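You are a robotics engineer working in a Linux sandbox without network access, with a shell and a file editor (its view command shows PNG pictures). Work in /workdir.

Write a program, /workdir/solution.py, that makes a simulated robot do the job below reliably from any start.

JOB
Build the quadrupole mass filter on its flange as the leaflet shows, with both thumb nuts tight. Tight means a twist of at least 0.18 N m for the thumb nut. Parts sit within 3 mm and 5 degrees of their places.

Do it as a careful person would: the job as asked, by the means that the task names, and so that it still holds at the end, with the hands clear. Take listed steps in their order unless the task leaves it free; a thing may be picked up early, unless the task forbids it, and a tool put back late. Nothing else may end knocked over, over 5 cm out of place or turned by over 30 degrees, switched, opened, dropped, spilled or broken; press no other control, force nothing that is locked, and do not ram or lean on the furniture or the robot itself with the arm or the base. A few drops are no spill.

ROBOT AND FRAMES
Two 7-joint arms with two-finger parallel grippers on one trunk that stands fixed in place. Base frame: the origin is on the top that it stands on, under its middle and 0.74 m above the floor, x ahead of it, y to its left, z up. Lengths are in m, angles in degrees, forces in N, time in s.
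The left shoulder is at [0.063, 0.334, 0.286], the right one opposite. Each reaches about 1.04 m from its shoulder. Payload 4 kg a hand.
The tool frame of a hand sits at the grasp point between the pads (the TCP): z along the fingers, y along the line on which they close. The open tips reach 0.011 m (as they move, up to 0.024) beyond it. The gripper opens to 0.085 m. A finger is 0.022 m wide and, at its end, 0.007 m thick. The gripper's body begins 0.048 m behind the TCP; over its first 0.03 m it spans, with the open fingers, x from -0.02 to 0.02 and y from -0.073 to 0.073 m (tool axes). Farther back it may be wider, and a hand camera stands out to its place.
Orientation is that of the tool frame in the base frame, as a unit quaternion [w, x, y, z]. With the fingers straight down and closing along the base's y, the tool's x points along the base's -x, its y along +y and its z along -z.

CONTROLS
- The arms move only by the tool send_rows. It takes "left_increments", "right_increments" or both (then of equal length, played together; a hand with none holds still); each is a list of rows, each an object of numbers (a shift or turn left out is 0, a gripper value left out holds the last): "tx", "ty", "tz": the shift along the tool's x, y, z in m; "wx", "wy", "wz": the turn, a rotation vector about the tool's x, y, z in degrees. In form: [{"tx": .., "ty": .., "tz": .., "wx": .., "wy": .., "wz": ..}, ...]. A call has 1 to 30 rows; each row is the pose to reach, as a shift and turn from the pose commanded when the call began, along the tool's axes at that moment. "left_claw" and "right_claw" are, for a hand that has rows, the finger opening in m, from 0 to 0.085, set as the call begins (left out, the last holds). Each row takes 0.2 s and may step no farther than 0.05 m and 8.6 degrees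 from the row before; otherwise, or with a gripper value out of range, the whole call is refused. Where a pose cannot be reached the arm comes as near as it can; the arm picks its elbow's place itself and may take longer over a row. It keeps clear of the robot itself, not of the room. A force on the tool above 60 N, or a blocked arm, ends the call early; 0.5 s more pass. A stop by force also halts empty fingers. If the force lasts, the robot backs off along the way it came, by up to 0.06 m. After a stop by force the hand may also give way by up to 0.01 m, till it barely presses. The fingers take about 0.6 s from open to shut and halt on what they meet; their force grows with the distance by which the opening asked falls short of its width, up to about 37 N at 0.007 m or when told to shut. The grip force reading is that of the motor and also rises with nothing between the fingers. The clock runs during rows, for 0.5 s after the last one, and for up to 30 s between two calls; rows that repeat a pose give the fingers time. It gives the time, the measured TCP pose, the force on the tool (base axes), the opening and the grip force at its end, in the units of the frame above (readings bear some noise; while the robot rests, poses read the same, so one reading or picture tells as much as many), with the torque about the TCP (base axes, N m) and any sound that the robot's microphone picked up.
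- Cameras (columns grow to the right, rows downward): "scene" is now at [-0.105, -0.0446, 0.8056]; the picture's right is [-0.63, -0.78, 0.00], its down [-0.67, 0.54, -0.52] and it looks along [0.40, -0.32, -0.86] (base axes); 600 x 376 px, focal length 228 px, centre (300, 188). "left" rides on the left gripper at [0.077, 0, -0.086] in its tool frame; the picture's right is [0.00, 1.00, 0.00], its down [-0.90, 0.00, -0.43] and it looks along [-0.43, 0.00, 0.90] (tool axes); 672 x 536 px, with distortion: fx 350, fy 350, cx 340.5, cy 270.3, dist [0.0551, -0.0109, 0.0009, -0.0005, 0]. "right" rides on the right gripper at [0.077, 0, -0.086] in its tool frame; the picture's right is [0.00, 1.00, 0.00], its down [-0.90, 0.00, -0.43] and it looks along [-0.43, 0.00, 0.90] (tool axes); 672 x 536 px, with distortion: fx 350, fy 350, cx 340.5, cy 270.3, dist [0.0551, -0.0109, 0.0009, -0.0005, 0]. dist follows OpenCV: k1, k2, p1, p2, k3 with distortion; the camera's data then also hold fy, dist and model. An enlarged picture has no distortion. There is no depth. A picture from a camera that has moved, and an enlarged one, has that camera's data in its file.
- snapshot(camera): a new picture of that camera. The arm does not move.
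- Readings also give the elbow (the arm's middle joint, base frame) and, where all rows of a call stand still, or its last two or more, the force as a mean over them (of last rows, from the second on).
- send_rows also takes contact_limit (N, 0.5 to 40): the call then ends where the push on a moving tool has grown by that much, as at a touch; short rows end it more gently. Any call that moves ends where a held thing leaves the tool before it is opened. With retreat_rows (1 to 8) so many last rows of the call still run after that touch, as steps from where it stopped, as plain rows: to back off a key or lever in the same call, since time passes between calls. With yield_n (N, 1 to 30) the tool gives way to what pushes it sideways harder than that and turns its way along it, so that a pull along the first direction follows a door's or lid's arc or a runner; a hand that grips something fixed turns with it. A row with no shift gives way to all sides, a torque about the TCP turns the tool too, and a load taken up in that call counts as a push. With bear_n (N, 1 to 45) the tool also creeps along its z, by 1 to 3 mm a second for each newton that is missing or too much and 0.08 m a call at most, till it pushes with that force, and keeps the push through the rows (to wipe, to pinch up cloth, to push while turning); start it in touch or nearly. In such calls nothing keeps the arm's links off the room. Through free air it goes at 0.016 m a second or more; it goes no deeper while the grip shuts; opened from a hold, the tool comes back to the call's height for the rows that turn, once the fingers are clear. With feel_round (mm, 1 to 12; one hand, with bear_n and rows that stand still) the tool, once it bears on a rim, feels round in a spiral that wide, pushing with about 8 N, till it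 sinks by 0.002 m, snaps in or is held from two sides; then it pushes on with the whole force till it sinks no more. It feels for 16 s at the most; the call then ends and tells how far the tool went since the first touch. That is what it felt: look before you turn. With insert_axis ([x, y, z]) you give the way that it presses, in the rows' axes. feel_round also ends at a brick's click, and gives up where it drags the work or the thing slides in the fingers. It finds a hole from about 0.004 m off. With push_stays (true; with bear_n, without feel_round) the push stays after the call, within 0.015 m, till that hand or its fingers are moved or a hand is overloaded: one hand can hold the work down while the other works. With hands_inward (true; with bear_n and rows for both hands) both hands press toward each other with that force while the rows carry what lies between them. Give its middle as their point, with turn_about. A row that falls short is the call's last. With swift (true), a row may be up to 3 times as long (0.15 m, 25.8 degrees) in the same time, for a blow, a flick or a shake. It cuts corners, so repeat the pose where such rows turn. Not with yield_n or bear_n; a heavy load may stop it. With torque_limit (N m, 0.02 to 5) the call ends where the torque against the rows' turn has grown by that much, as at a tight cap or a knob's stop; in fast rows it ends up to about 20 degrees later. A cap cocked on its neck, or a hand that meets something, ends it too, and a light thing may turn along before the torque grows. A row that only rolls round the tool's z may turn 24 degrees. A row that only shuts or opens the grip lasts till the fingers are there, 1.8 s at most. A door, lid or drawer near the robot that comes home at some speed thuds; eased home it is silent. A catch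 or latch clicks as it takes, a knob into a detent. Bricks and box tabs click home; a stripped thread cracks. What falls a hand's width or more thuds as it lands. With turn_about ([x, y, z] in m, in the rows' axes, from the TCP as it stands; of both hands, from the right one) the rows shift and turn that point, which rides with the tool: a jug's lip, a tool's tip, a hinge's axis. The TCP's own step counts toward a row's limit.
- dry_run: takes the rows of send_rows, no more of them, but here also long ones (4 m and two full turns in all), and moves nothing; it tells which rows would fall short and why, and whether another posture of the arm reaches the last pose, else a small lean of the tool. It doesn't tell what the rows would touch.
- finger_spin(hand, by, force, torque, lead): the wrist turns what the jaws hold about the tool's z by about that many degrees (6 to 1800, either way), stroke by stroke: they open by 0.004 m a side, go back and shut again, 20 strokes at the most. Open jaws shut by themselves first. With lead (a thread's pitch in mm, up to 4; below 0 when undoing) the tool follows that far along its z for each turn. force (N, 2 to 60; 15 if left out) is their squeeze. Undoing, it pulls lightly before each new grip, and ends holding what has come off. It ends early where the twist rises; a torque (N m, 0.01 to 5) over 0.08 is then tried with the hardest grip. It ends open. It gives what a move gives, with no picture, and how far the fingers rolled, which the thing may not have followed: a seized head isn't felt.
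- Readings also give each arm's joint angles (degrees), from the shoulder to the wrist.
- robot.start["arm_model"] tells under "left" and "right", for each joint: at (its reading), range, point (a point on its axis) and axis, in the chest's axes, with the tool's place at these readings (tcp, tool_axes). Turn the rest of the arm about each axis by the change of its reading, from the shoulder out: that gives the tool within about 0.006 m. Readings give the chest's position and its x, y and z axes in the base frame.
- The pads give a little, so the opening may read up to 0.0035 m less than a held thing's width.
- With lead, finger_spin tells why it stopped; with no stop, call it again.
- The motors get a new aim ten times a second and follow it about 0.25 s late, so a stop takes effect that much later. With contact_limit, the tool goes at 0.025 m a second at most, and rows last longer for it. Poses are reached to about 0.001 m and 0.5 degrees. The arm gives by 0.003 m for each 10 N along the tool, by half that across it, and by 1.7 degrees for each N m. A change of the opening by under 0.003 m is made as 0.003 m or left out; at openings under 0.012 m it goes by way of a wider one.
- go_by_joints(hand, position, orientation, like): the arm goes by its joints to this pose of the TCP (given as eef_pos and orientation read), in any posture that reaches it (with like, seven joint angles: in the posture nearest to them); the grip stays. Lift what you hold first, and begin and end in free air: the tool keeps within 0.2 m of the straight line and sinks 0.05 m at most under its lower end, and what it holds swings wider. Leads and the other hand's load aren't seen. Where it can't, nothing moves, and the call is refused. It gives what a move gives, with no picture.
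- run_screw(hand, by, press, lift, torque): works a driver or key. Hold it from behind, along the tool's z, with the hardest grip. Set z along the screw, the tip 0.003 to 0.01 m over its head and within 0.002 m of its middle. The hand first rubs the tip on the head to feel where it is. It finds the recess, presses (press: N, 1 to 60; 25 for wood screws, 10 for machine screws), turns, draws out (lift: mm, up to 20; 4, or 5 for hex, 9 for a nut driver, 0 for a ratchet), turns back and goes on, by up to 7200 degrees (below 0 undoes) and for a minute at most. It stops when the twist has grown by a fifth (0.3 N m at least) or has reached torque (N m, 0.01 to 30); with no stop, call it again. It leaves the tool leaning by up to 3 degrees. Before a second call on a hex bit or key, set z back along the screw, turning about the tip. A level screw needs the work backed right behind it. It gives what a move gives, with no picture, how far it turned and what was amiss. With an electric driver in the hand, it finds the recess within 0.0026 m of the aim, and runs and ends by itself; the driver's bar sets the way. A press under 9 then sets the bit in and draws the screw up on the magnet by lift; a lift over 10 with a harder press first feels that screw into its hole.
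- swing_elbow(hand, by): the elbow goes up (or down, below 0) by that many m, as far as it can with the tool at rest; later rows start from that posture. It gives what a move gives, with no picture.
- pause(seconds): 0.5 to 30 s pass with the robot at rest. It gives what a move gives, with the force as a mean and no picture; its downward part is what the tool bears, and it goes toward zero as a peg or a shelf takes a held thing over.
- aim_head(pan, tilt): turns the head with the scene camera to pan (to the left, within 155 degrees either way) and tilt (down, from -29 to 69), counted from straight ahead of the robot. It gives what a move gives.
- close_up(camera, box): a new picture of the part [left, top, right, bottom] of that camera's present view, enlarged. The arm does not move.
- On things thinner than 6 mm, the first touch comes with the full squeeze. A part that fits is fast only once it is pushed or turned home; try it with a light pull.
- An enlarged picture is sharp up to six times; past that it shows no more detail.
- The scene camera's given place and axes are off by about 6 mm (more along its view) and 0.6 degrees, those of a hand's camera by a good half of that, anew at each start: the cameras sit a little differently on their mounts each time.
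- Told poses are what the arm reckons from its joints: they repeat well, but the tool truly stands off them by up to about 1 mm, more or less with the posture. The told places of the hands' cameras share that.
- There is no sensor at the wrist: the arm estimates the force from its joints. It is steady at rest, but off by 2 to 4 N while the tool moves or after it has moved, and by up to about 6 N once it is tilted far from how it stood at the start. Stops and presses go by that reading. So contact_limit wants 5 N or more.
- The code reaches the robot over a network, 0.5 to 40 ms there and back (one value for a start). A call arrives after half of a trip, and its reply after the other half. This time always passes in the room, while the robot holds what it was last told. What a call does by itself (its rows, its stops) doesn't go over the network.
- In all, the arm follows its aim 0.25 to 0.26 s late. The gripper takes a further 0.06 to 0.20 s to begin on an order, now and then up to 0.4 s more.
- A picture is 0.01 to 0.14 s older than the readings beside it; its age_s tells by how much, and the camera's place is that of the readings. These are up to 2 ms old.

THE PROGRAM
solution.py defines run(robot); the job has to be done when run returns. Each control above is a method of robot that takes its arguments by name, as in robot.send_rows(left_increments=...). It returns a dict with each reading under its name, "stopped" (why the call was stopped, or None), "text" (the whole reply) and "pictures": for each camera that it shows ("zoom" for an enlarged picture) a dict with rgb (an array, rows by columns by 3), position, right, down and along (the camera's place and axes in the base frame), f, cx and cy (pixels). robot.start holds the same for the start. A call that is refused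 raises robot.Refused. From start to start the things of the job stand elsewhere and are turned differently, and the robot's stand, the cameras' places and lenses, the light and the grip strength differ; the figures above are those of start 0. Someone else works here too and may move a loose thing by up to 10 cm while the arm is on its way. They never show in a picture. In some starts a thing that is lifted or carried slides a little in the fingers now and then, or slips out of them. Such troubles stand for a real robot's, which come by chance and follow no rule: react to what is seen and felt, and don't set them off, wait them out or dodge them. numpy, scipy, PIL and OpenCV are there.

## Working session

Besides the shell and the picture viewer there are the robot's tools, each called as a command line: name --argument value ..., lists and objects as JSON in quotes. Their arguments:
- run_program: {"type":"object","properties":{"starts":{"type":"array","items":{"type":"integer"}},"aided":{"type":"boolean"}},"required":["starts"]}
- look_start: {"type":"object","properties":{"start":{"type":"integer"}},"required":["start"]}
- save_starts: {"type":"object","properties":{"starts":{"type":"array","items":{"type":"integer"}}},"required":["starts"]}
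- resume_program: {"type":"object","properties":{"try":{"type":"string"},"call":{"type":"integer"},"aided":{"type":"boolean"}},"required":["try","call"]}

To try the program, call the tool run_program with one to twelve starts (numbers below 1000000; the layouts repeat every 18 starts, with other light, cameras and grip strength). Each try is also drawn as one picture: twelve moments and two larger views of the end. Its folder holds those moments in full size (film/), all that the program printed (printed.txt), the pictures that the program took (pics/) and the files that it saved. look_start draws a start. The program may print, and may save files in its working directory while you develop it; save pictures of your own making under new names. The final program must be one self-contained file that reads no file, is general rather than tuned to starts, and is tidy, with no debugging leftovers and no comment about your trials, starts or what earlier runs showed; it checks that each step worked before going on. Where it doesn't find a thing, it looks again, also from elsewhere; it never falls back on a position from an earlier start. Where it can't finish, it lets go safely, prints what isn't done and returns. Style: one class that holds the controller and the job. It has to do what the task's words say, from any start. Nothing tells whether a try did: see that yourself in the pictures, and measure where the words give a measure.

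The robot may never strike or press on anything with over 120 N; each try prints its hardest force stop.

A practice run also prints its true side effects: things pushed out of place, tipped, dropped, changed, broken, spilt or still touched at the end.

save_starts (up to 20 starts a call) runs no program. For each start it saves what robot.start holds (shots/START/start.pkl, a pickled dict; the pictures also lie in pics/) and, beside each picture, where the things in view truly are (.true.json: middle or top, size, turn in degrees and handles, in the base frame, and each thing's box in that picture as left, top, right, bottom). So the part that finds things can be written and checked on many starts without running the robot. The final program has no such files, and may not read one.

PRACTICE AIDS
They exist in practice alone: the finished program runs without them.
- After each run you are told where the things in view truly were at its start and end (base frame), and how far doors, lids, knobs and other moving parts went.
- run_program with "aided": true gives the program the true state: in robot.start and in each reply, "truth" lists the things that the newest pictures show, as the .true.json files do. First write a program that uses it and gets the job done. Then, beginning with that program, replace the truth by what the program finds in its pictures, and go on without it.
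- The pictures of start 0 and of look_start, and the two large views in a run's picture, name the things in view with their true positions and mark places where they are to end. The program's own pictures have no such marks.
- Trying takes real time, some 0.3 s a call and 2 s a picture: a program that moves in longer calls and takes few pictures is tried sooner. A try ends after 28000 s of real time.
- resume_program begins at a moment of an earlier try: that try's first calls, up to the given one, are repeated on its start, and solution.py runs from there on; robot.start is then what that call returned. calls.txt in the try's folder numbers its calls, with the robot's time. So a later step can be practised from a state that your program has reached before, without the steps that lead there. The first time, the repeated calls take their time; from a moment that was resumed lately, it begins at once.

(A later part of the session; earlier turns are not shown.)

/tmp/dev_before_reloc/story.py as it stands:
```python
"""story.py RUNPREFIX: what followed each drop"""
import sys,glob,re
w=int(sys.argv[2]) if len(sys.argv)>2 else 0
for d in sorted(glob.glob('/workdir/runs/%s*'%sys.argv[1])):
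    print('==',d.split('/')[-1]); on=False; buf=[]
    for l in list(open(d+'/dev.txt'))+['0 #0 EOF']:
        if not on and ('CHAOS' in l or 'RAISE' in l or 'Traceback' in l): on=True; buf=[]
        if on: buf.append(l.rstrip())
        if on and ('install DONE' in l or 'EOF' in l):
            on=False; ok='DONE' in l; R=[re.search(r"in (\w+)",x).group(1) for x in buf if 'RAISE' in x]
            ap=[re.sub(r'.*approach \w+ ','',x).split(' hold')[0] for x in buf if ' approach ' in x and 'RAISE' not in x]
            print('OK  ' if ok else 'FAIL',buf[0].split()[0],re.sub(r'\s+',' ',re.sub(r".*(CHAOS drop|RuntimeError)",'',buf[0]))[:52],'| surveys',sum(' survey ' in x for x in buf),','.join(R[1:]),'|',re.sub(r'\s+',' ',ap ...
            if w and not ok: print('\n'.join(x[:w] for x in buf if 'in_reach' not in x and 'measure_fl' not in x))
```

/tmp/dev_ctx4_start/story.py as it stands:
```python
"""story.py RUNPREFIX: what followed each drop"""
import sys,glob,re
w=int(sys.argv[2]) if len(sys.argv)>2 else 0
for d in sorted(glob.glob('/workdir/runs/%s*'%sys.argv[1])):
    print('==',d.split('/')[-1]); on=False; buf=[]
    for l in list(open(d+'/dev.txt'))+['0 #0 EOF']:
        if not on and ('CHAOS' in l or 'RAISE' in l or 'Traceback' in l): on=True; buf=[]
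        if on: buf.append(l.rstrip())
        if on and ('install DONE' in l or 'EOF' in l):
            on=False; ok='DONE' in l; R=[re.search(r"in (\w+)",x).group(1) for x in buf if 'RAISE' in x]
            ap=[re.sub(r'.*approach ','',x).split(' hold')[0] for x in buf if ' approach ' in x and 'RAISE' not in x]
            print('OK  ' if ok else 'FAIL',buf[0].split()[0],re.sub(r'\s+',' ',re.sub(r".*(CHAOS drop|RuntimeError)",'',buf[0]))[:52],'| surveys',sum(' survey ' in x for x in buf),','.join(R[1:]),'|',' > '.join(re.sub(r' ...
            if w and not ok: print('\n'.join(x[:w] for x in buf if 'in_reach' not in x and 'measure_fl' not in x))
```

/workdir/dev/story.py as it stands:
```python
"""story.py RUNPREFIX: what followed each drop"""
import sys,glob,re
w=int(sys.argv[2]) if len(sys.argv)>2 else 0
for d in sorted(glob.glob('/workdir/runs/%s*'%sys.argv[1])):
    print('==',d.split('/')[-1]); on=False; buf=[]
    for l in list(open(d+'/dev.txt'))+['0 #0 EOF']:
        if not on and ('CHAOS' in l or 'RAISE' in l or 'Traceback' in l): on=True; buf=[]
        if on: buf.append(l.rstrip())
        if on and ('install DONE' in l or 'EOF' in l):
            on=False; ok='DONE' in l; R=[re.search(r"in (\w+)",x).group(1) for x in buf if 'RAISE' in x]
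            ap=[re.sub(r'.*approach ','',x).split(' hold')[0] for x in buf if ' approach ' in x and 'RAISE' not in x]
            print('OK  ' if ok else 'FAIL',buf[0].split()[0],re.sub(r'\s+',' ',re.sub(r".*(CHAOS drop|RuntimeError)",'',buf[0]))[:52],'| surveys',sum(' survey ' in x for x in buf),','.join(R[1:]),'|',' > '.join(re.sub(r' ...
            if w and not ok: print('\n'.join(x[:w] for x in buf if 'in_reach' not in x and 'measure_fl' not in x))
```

```bash
cd /workdir && ls && python3 dev/story.py 026 200 | head -150
```

```text
dev
pics
runs
shots
solution.py
start0
view
== 026_start1
OK   141.9  white collar [ 285.8 -215.8 181.1] y51.1 t7.0 | surveys 1  | left white collar [ 285.9 -214.9 22.3] y53.5 t9.7 lean 0
OK   387.2  rod [ 761. -136.1 147. ] y-165.1 t0.5 | surveys 1  | right rod [ 761.8 -135.9 7.7] y-0.0 t0.4 lean 12
OK   458.3 ('the rod hangs where it cannot be taken') | surveys 0 free,free,free,free,free,free,free,free | NO WAY (36.0s) > NO WAY (37.9s) > NO WAY (37.1s)
OK   751.7  spacer [ 651.3 -232.3 112.8] y-164.9 t0.3 | surveys 1  | right spacer [ 630.2 -234. 0. ] y-0.0 t1.2 lean 0
FAIL 851.4  exit lens [ 250.7 -117.5 79. ] y168.7 t0.9 | surveys 18 play,drag,drag,drag,install | NO WAY (1.6s) > NO WAY (1.8s) > right exit lens [290.4 -84.1 3.7] y122.6 t4.9 lean 0
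 851.4 #489 CHAOS drop exit lens [ 250.7 -117.5   79. ] y168.7 t0.9
 853.9 #491 let_go at 93.2 F [-2.2, 1.0, 0.1]
 855.0 #492 RAISE in play RuntimeError('the exit lens slipped out of the fingers')
 860.1 #496 survey pic124 at [ 288.8 -111.3   94.5] boards ['p', 'l']: exit [ 256 -109   10] t28 s0.78 TRUE [ 257 -108   13] t28 (2.5s)
 865.5 #499 examine pic125 [ 256.5 -109.4   10.6] -> [ 256.5 -109.4   10.7] az63 t28.3 s0.69 ERR [-0.  -0.5 -0.6] tt28 (0.6s)
 865.5 #499 approach NO WAY (1.6s)
 876.9 #504 play MISS right stopped in row 8 (right hand): the force on the to off [ 1.  -0.1 12.7] F [0.4, -0.4, 1.1] J [43.2, 29.4, -6.4, 133.9, 11.2, 17.0, -59.7] (0.0s)
 879.5 #505 play MISS right  off [ -0.4  -1.4 -19.1] F [-3.8, -5.3, 9.0] J [45.4, 35.2, -5.8, 125.7, 10.6, 19.6, -60.3] (0.0s)
 880.6 #506 drag [ 256.5 -109.4   10.7] -> [281.5 -66.1  12.4] (0.1s)
 884.5 #509 survey pic126 at [281.5 -66.1  12.4] boards ['p', 'l']: exit [ 261 -104    5] t6 s0.85 TRUE [ 260 -104    8] t11 (1.8s)
 889.4 #512 examine pic127 [ 261.1 -104.     5.8] -> [ 261.1 -104.1    5.4] az76 t9.1 s0.77 ERR [ 1.2  0.2 -0.6] tt11 (0.6s)
 893.2 #515 survey pic128 at [ 221.7 -183.7   -0.1] boards ['p', 'l']: exit [ 261 -104    6] t11 s0.87 TRUE [ 260 -104    8] t11 (2.1s)
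 896.7 #518 survey pic129 at [ 261.2 -104.     6.5] boards ['p', 'l']: exit [ 261 -103    6] t10 s0.83 TRUE [ 260 -104    8] t11 (1.9s)
 901.5 #521 examine pic130 [ 261.3 -103.7    6. ] -> [ 261.3 -103.7    5.6] az76 t9.5 s0.76 ERR [ 1.4  0.6 -0.5] tt11 (0.6s)
 901.5 #521 approach NO WAY (1.8s)
 914.8 #526 play MISS left stopped in row 8 (left hand): the force on the too off [-0.6  0.2 11.3] F [-2.4, 1.9, 0.8] J [50.8, 45.5, -22.5, 98.7, 24.6, 40.9, 48.7] (0.0s)
 918.5 #528 drag [ 261.3 -103.7    5.6] -> [299.6 -71.6   7.1] (0.1s)
 920.4 #531 survey pic131 at [299.6 -71.6   7.1] boards ['p', 'l']: exit [288 -84   5] t1 s0.79 TRUE [289 -85   8] t5 (2.3s)
 926.8 #534 examine pic132 [288.8 -84.5   5.2] -> [288.7 -84.6   3.7] az70 t4.1 s0.79 ERR [-0.2  0.5 -2.3] tt5 (0.6s)
 931.7 #537 survey pic133 at [ 223.7 -182.5   -0.2] boards ['p', 'l']: exit [288 -84   5] t5 s0.80 TRUE [289 -85   8] t5 (2.0s)
 935.0 #540 survey pic134 at [288.8 -84.6   5.1] boards ['p', 'l']: exit [288 -84   1] t0 s0.77 TRUE [289 -85   8] t5 (1.6s)
 940.8 #543 examine pic135 [288.7 -84.8   1.5] -> [288.7 -84.6   3.4] az73 t3.8 s0.78 ERR [-0.3  0.5 -2.6] tt5 (0.5s)
 953.8 #552 approach right exit lens [290.4 -84.1   3.7] y122.6 t4.9 lean 0 hold [0.  0.  0.7] open 52 pic137 sup 0.63 0.63 0.63 0.30 0.30 0.30 ERR [ 1.4  1.2 -0.8] tt5 (1.7s)
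 957.9 #555 take w 39.9 (0.0s)
 964.1 #561 SOUND ['heard: thud']
 965.4 #561 let_go at 162.3 F [-0.7, -1.0, -0.5]
 966.5 #562 RAISE in play RuntimeError('the exit lens slipped out of the fingers')
 976.6 #575 inspect exit lens None pic144 sup 0.15 0.11 0.13 0.11 0.08 0.08  (2.3s)
 981.5 #578 survey pic145 at [ 480.9 -190.7  163.8] boards ['p', 'l']: exit [ 492 -142   17] t0 s0.78 TRUE [ 491 -143   20] t0 (2.1s)
 988.1 #581 examine pic146 [ 492.8 -142.8   17.8] -> [ 492.7 -142.8   17.7] az-105 t0.0 s0.72 ERR [ 1.7  0.1 -0.3] tt0 (0.6s)
 993.2 #584 survey pic147 at [ 221.7 -183.3   -0.6] boards ['p', 'l']: exit [ 492 -142   17] t0 s0.72 TRUE [ 491 -143   20] t0 (0.9s)
 996.3 #587 survey pic148 at [ 540. -150.    0.] boards ['p', 'l']: exit [ 492 -142   16] t4 s0.89 TRUE [ 491 -143   20] t0 (2.2s)
1003.8 #591 examine pic149 [ 492.4 -142.5   16.8] -> [ 492.4 -142.6   17.7] az-156 t0.1 s0.71 ERR [ 1.4  0.4 -0.3] tt0 (0.6s)
1003.8 #591 approach NO WAY (2.4s)
1003.8 #591 RAISE in drag RuntimeError('there is no way to take the exit lens')
1018.9 #604 inspect exit lens None pic155 sup 0.14 0.14 0.15 0.12 0.09 0.09  (2.3s)
1021.6 #607 survey pic156 at [ 492.4 -142.6   16.2] boards ['p', 'l']: exit [ 492 -142   17] t0 s0.81 TRUE [ 491 -143   20] t0 (1.9s)
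1025.0 #610 examine pic157 [ 493.  -142.4   17.6] -> [ 492.9 -142.5   17.6] az-127 t0.0 s0.71 ERR [ 1.9  0.5 -0.4] tt0 (0.6s)
1027.9 #613 survey pic158 at [ 223.4 -182.4   -0.1] boards ['p', 'l']: exit [ 492 -142   17] t0 s0.71 TRUE [ 491 -143   20] t0 (1.0s)
1030.9 #616 survey pic159 at [ 540. -150.    0.] boards ['p', 'l']: exit [ 492 -142   17] t0 s0.84 TRUE [ 491 -143   20] t0 (2.1s)
1034.7 #619 examine pic160 [ 493.  -142.5   17.6] -> [ 492.9 -142.5   17.5] az-133 t0.0 s0.72 ERR [ 1.9  0.5 -0.5] tt0 (0.6s)
1034.7 #619 approach NO WAY (2.3s)
1034.7 #619 RAISE in drag RuntimeError('there is no way to take the exit lens')
1049.7 #632 inspect exit lens None pic166 sup 0.19 0.14 0.16 0.12 0.11 0.08  (2.3s)
1053.9 #635 survey pic167 at [ 492.9 -142.5   16. ] boards ['p', 'l']: exit [ 492 -142   17] t180 s0.92 TRUE [ 491 -143   20] t0 (2.4s)
1059.2 #638 examine pic168 [ 492.6 -142.2   17.7] -> [ 492.6 -142.2   17.7] az-115 t0.0 s0.71 ERR [ 1.6  0.8 -0.3] tt0 (0.6s)
1062.4 #641 survey pic169 at [ 223.4 -182.3    0. ] boards ['p', 'l']: exit [ 492 -142   17] t0 s0.71 TRUE [ 491 -143   20] t0 (1.1s)
1065.8 #644 survey pic170 at [ 540. -150.    0.] boards ['p', 'l']: exit [ 492 -142   17] t0 s0.84 TRUE [ 491 -143   20] t0 (2.3s)
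1071.0 #647 examine pic171 [ 492.7 -142.3   17.7] -> [ 492.6 -142.4   17.6] az-125 t0.1 s0.67 ERR [ 1.6  0.6 -0.4] tt0 (0.6s)
1074.5 #650 survey pic172 at [ 380. -150.    0.] boards ['p', 'l']: exit [ 492 -141   17] t0 s0.64 TRUE [ 491 -143   20] t0 (2.6s)
1078.4 #653 survey pic173 at [ 492.4 -141.8   17.8] boards ['p', 'l']: exit [ 492 -142   17] t0 s0.83 TRUE [ 491 -143   20] t0 (2.2s)
1083.5 #656 examine pic174 [ 492.9 -142.2   17.7] -> [ 492.8 -142.3   17.7] az-115 t0.0 s0.71 ERR [ 1.8  0.7 -0.3] tt0 (0.6s)
1083.5 #656 approach NO WAY (2.5s)
1083.5 #656 RAISE in drag RuntimeError('there is no way to take the exit lens')
1098.5 #669 inspect exit lens None pic180 sup 0.11 0.12 0.11 0.10 0.08 0.08  (2.2s)
1098.5 #669 RAISE in install SystemError('enough')
Traceback (most recent call last):
  File "solution.py", line 1629, in run
    try: b.build()
         ~~~~~~~^^
  File "solution.py", line 1543, in build
    self.install(step)
    ~~~~~~~~~~~~^^^^^^
  File "solution.py", line 1575, in g
    try: r = f(s, *a, **k)
             ~^^^^^^^^^^^^
  File "solution.py", line 1439, in install
    self.fetch(step, self.locate(step.kind, attempt))
                     ~~~~~~~~~~~^^^^^^^^^^^^^^^^^^^^
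  File "solution.py", line 1661, in _loc2
    if attempt >= 7: raise SystemError('enough')
                     ^^^^^^^^^^^^^^^^^^^^^^^^^^^
SystemError: enough
1098.5 #669 END cpu 466
0 #0 EOF
== 026_start11
OK   251.4  pink collar [ 344. -120.1 103.6] y174.3 t0.3 | surveys 1  | right pink collar [ 360.2 -107.8 0.4] y168.2 t0.1 lean 0
OK   307.8  rod [ 471.2 -183.3 129.1] y-164.9 t0.3 | surveys 0  | 
OK   448.1  spacer [ 686.7 -187.4 180.5] y-152.3 t0.1 | surveys 1  | right spacer [ 674. -184.4 8.9] y-0.0 t0.1 lean 0
OK   509.1  spacer [ 514. -191.3 174.2] y-175.2 t0.1 | surveys 0  | 
OK   578.1 ('the fingers did not shut on the nut') | surveys 5 play | right nut [ 739.9 -214.7 8.3] y-0.0 t1.8 lean 0 > DETOUR right nut [ 739.3 -215.4 29.8] y-0.0 t178.6 lean 132 > right nut [ 561.7 -298.4 12.5] y120.2 t88.4 lean 48
== 026_start12
FAIL 95.8 ('the entrance lens slipped out of the fingers') | surveys 19 take,take,take,take,install | DETOUR left entrance lens [ 75.2 -188.5 15.5] y174.0 t8.8 lean 0 > left entrance lens [ 74.9 -192.8 15.4] y171.0 t8.7 lean 0 > left entrance lens [ 75.1 -193.1 15.3] y171.2 t8.6 lean 0
  95.8 #67 RAISE in play RuntimeError('the entrance lens slipped out of the fingers')
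 102.6 #72 survey pic13 at [ 160.1 -158.9  122.8] boards ['p', 'l']: entr [  75 -188   17] t9 s0.92 TRUE [  75 -189   17] t9 (4.2s)
 108.0 #75 survey pic14 at [  75.6 -188.2   17.1] boards ['p', 'l']: entr [  75 -188   17] t8 s0.92 TRUE [  75 -189   17] t9 (3.4s)
 114.7 #81 examine pic15 [  75.3 -188.3   17.5] -> [  75.4 -188.3   17.4] az-1 t8.8 s0.79 ERR [0.4 0.7 0.4] tt9 (0.4s)
 120.3 #84 approach DETOUR left entrance lens [  75.2 -188.5   15.5] y174.0 t8.8 lean 0 hold [-33.    0.    0.7] open 52 pic16 sup 0.79 0.79 0.79 0.30 0.30 0.30 ERR [ 0.5  0.5 -0. ] tt9 (2.0s)
 126.4 #88 RAISE in take RuntimeError('the fingers did not shut on the entrance lens')
 129.3 #92 survey pic17 at [ 160.1 -158.9  122.8] boards ['p', 'l']: entr [  75 -192   16] t8 s0.89 TRUE [  75 -194   17] t9 (3.6s)
 134.1 #95 survey pic18 at [  75.1 -192.7   16.8] boards ['p', 'l']: entr [  75 -192   17] t8 s0.92 TRUE [  75 -194   17] t9 (3.5s)
 140.5 #98 examine pic19 [  75.2 -192.7   17.3] -> [  75.3 -192.7   17.3] az-1 t8.7 s0.81 ERR [0.3 1.3 0.3] tt9 (0.4s)
 143.9 #101 survey pic20 at [ 105.6 -179.     0.3] boards ['p', 'l']: entr [  75 -192   16] t8 s0.91 TRUE [  75 -194   17] t9 (3.5s)
 150.4 #104 examine pic21 [  75.1 -192.8   16.3] -> [  75.2 -192.7   16.9] az-1 t8.6 s0.83 ERR [ 0.2  1.3 -0.1] tt9 (0.3s)
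 156.8 #108 approach left entrance lens [  74.9 -192.8   15.4] y171.0 t8.7 lean 0 hold [0.  0.  0.7] open 46 pic22 sup 0.83 0.83 0.83 0.26 0.26 0.26 ERR [ 0.1  1.2 -0.1] tt9 (2.1s)
 163.0 #112 RAISE in take RuntimeError('the fingers did not shut on the entrance lens')
 171.3 #123 survey pic23 at [  75.  -192.7   15.4] boards ['p', 'l']: entr [  75 -192   16] t8 s0.79 TRUE [  75 -193   17] t9 (2.3s)
 178.1 #126 examine pic24 [  75.2 -192.7   16.4] -> [  75.3 -192.5   16.9] az-1 t8.6 s0.79 ERR [ 0.3  0.5 -0.1] tt9 (0.2s)
 182.7 #129 survey pic25 at [ 105.4 -178.7    0.2] boards ['p', 'l']: entr [  75 -192   16] t8 s0.92 TRUE [  75 -193   17] t9 (3.7s)
 190.8 #132 examine pic26 [  75.1 -192.3   16.9] -> [  75.3 -192.3   17.1] az-1 t8.7 s0.80 ERR [0.3 0.7 0.1] tt9 (0.4s)
 198.6 #180 play MISS left stopped in row 10 (left hand): the force on the to off [ 0.4 -0.3  9. ] F [-0.6, 1.1, 2.6] J [39.4, 60.6, -59.4, 106.5, 61.0, 30.8, 8.2] (0.0s)
 201.1 #181 play MISS left  off [-2.2 -1.2 -4.5] F [-0.3, 0.8, 0.2] J [42.5, 65.2, -60.7, 96.1, 57.9, 36.5, 14.2] (0.0s)
 202.2 #182 drag [  75.3 -192.3   17.1] -> [  84.  -241.5   18.6] (0.7s)
 210.5 #189 survey pic27 at [  84.  -241.5   18.6] boards ['p', 'l']: entr [  75 -192   16] t8 s0.81 TRUE [  75 -194   17] t9 (4.2s)
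 219.3 #195 examine pic28 [  75.3 -192.9   16.4] -> [  75.4 -192.9   16.5] az-1 t8.9 s0.78 ERR [ 0.4  1.1 -0.5] tt9 (0.4s)
 224.1 #198 survey pic29 at [ 105.4 -178.5    0.3] boards ['p', 'l']: entr [  75 -193   16] t8 s0.91 TRUE [  75 -194   17] t9 (4.1s)
 232.5 #201 examine pic30 [  75.1 -193.3   16.7] -> [  75.2 -193.2   17.3] az-0 t8.7 s0.81 ERR [0.2 0.8 0.3] tt9 (0.4s)
 237.4 #204 survey pic31 at [  60. -320.    0.] boards ['p', 'l']: entr [  75 -193   16] t8 s0.91 TRUE [  75 -194   17] t9 (3.3s)
 242.3 #207 survey pic32 at [  75.1 -193.2   16.5] boards ['p', 'l']: entr [  75 -193   17] t8 s0.92 TRUE [  75 -194   17] t9 (4.3s)
 250.7 #210 examine pic33 [  75.2 -193.2   17. ] -> [  75.3 -193.2   17.5] az-0 t8.8 s0.82 ERR [0.3 0.8 0.5] tt9 (0.4s)
 256.9 #214 approach left entrance lens [  75.1 -193.1   15.3] y171.2 t8.6 lean 0 hold [0.  0.  0.7] open 46 pic34 sup 0.82 0.82 0.82 0.24 0.24 0.24 ERR [ 0.3  0.9 -0.2] tt9 (1.8s)
 263.0 #218 RAISE in take RuntimeError('the fingers did not shut on the entrance lens')
 267.5 #222 survey pic35 at [  75.1 -193.2   16. ] boards ['p', 'l']: entr [  75 -192   17] t8 s0.93 TRUE [  75 -194   17] t9 (4.3s)
 273.5 #225 examine pic36 [  75.4 -192.4   17.1] -> [  75.5 -192.4   17.2] az-1 t8.7 s0.80 ERR [0.5 1.6 0.2] tt9 (0.4s)
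 275.7 #228 survey pic37 at [ 105.4 -179.2    0.4] boards ['p', 'l']: entr [  75 -192   16] t8 s0.92 TRUE [  75 -194   17] t9 (3.9s)
 281.5 #231 examine pic38 [  75.6 -193.    16.3] -> [  75.7 -192.9   16.9] az-1 t8.6 s0.82 ERR [ 0.7  1.1 -0.1] tt9 (0.3s)
 283.5 #234 survey pic39 at [  60. -150.    0.] boards ['p', 'l']: entr [  75 -192   15] t7 s0.90 TRUE [  75 -194   17] t9 (4.0s)
 289.2 #237 examine pic40 [  75.3 -192.8   15.1] -> [  75.5 -192.5   16.7] az-1 t8.5 s0.83 ERR [ 0.5  1.5 -0.3] tt9 (0.4s)
 295.5 #240 approach left entrance lens [  75.6 -193.    15.5] y171.1 t8.5 lean 0 hold [0.  0.  0.7] open 46 pic41 sup 0.82 0.82 0.82 0.23 0.23 0.23 ERR [ 0.8  1.  -0. ] tt9 (2.3s)
 301.4 #244 RAISE in take RuntimeError('the fingers did not shut on the entrance lens')
 304.7 #248 survey pic42 at [  75.2 -192.5   15.3] boards ['p', 'l']: entr [  75 -191   18] t9 s0.93 TRUE [  75 -193   17] t9 (4.2s)
 312.3 #254 examine pic43 [  75.7 -191.9   18.6] -> [  75.6 -192.    17.3] az-1 t8.7 s0.81 ERR [0.6 1.  0.3] tt9 (0.4s)
 315.6 #257 survey pic44 at [ 105.4 -178.6    0.1] boards ['p', 'l']: entr [  75 -192   17] t8 s0.93 TRUE [  75 -193   17] t9 (4.2s)
 322.8 #260 examine pic45 [  75.4 -192.4   17.2] -> [  75.5 -192.4   17.1] az-0 t8.7 s0.81 ERR [0.5 0.6 0.1] tt9 (0.4s)
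 326.3 #263 survey pic46 at [  60. -150.    0.] boards ['p', 'l']: entr [  75 -192   16] t8 s0.90 TRUE [  75 -193   17] t9 (4.3s)
 333.8 #266 examine pic47 [  75.4 -192.5   16.7] -> [  75.4 -192.4   17.1] az-1 t8.6 s0.81 ERR [0.4 0.6 0.1] tt9 (0.4s)
 337.6 #269 survey pic48 at [  60. -320.    0.] boards ['p', 'l']: entr [  75 -192   16] t8 s0.92 TRUE [  75 -193   17] t9 (3.3s)
 342.1 #272 survey pic49 at [  75.6 -192.3   16.9] boards ['p', 'l']: entr [  75 -191   17] t8 s0.93 TRUE [  75 -193   17] t9 (4.4s)
 349.8 #278 examine pic50 [  75.8 -192.    17.9] -> [  75.8 -192.1   17.4] az-1 t8.7 s0.80 ERR [0.8 0.9 0.4] tt9 (0.5s)
 357.9 #327 play MISS left stopped in row 10 (left hand): the force on the to off [-0.1  0.4  8.7] F [0.4, 0.4, 2.8] J [44.8, 53.8, -47.7, 107.0, 42.8, 22.5, 22.7] (0.0s)
 360.4 #328 play MISS left  off [-2.5 -2.4 -5.5] F [0.3, -0.9, 0.5] J [47.3, 58.8, -49.0, 96.4, 41.5, 28.8, 26.1] (0.0s)
 361.3 #329 play MISS left  off [ 0.9  0.4 -6.2] F [0.6, -1.5, -0.5] J [46.3, 56.8, -51.2, 96.0, 39.8, 31.5, 26.7] (0.0s)
 361.3 #329 drag [  75.8 -192.1   17.4] -> [  84.5 -241.3   18.9] (0.8s)
 361.3 #329 RAISE in install SystemError('enough')
Traceback (most recent call last):
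  File "solution.py", line 1629, in run
    try: b.build()
         ~~~~~~~^^
  File "solution.py", line 1543, in build
    self.install(step)
    ~~~~~~~~~~~~^^^^^^
  File "solution.py", line 1575, in g
    try: r = f(s, *a, **k)
  File "/workdir/dev/story.py", line 13, in <module>
    if w and not ok: print('\n'.join(x[:w] for x in buf if 'in_reach' not in x and 'measure_fl' not in x))
                     ~~~~~^^^^^^^^^^^^^^^^^^^^^^^^^^^^^^^^^^^^^^^^^^^^^^^^^^^^^^^^^^^^^^^^^^^^^^^^^^^^^^^^
BrokenPipeError: [Errno 32] Broken pipe
```

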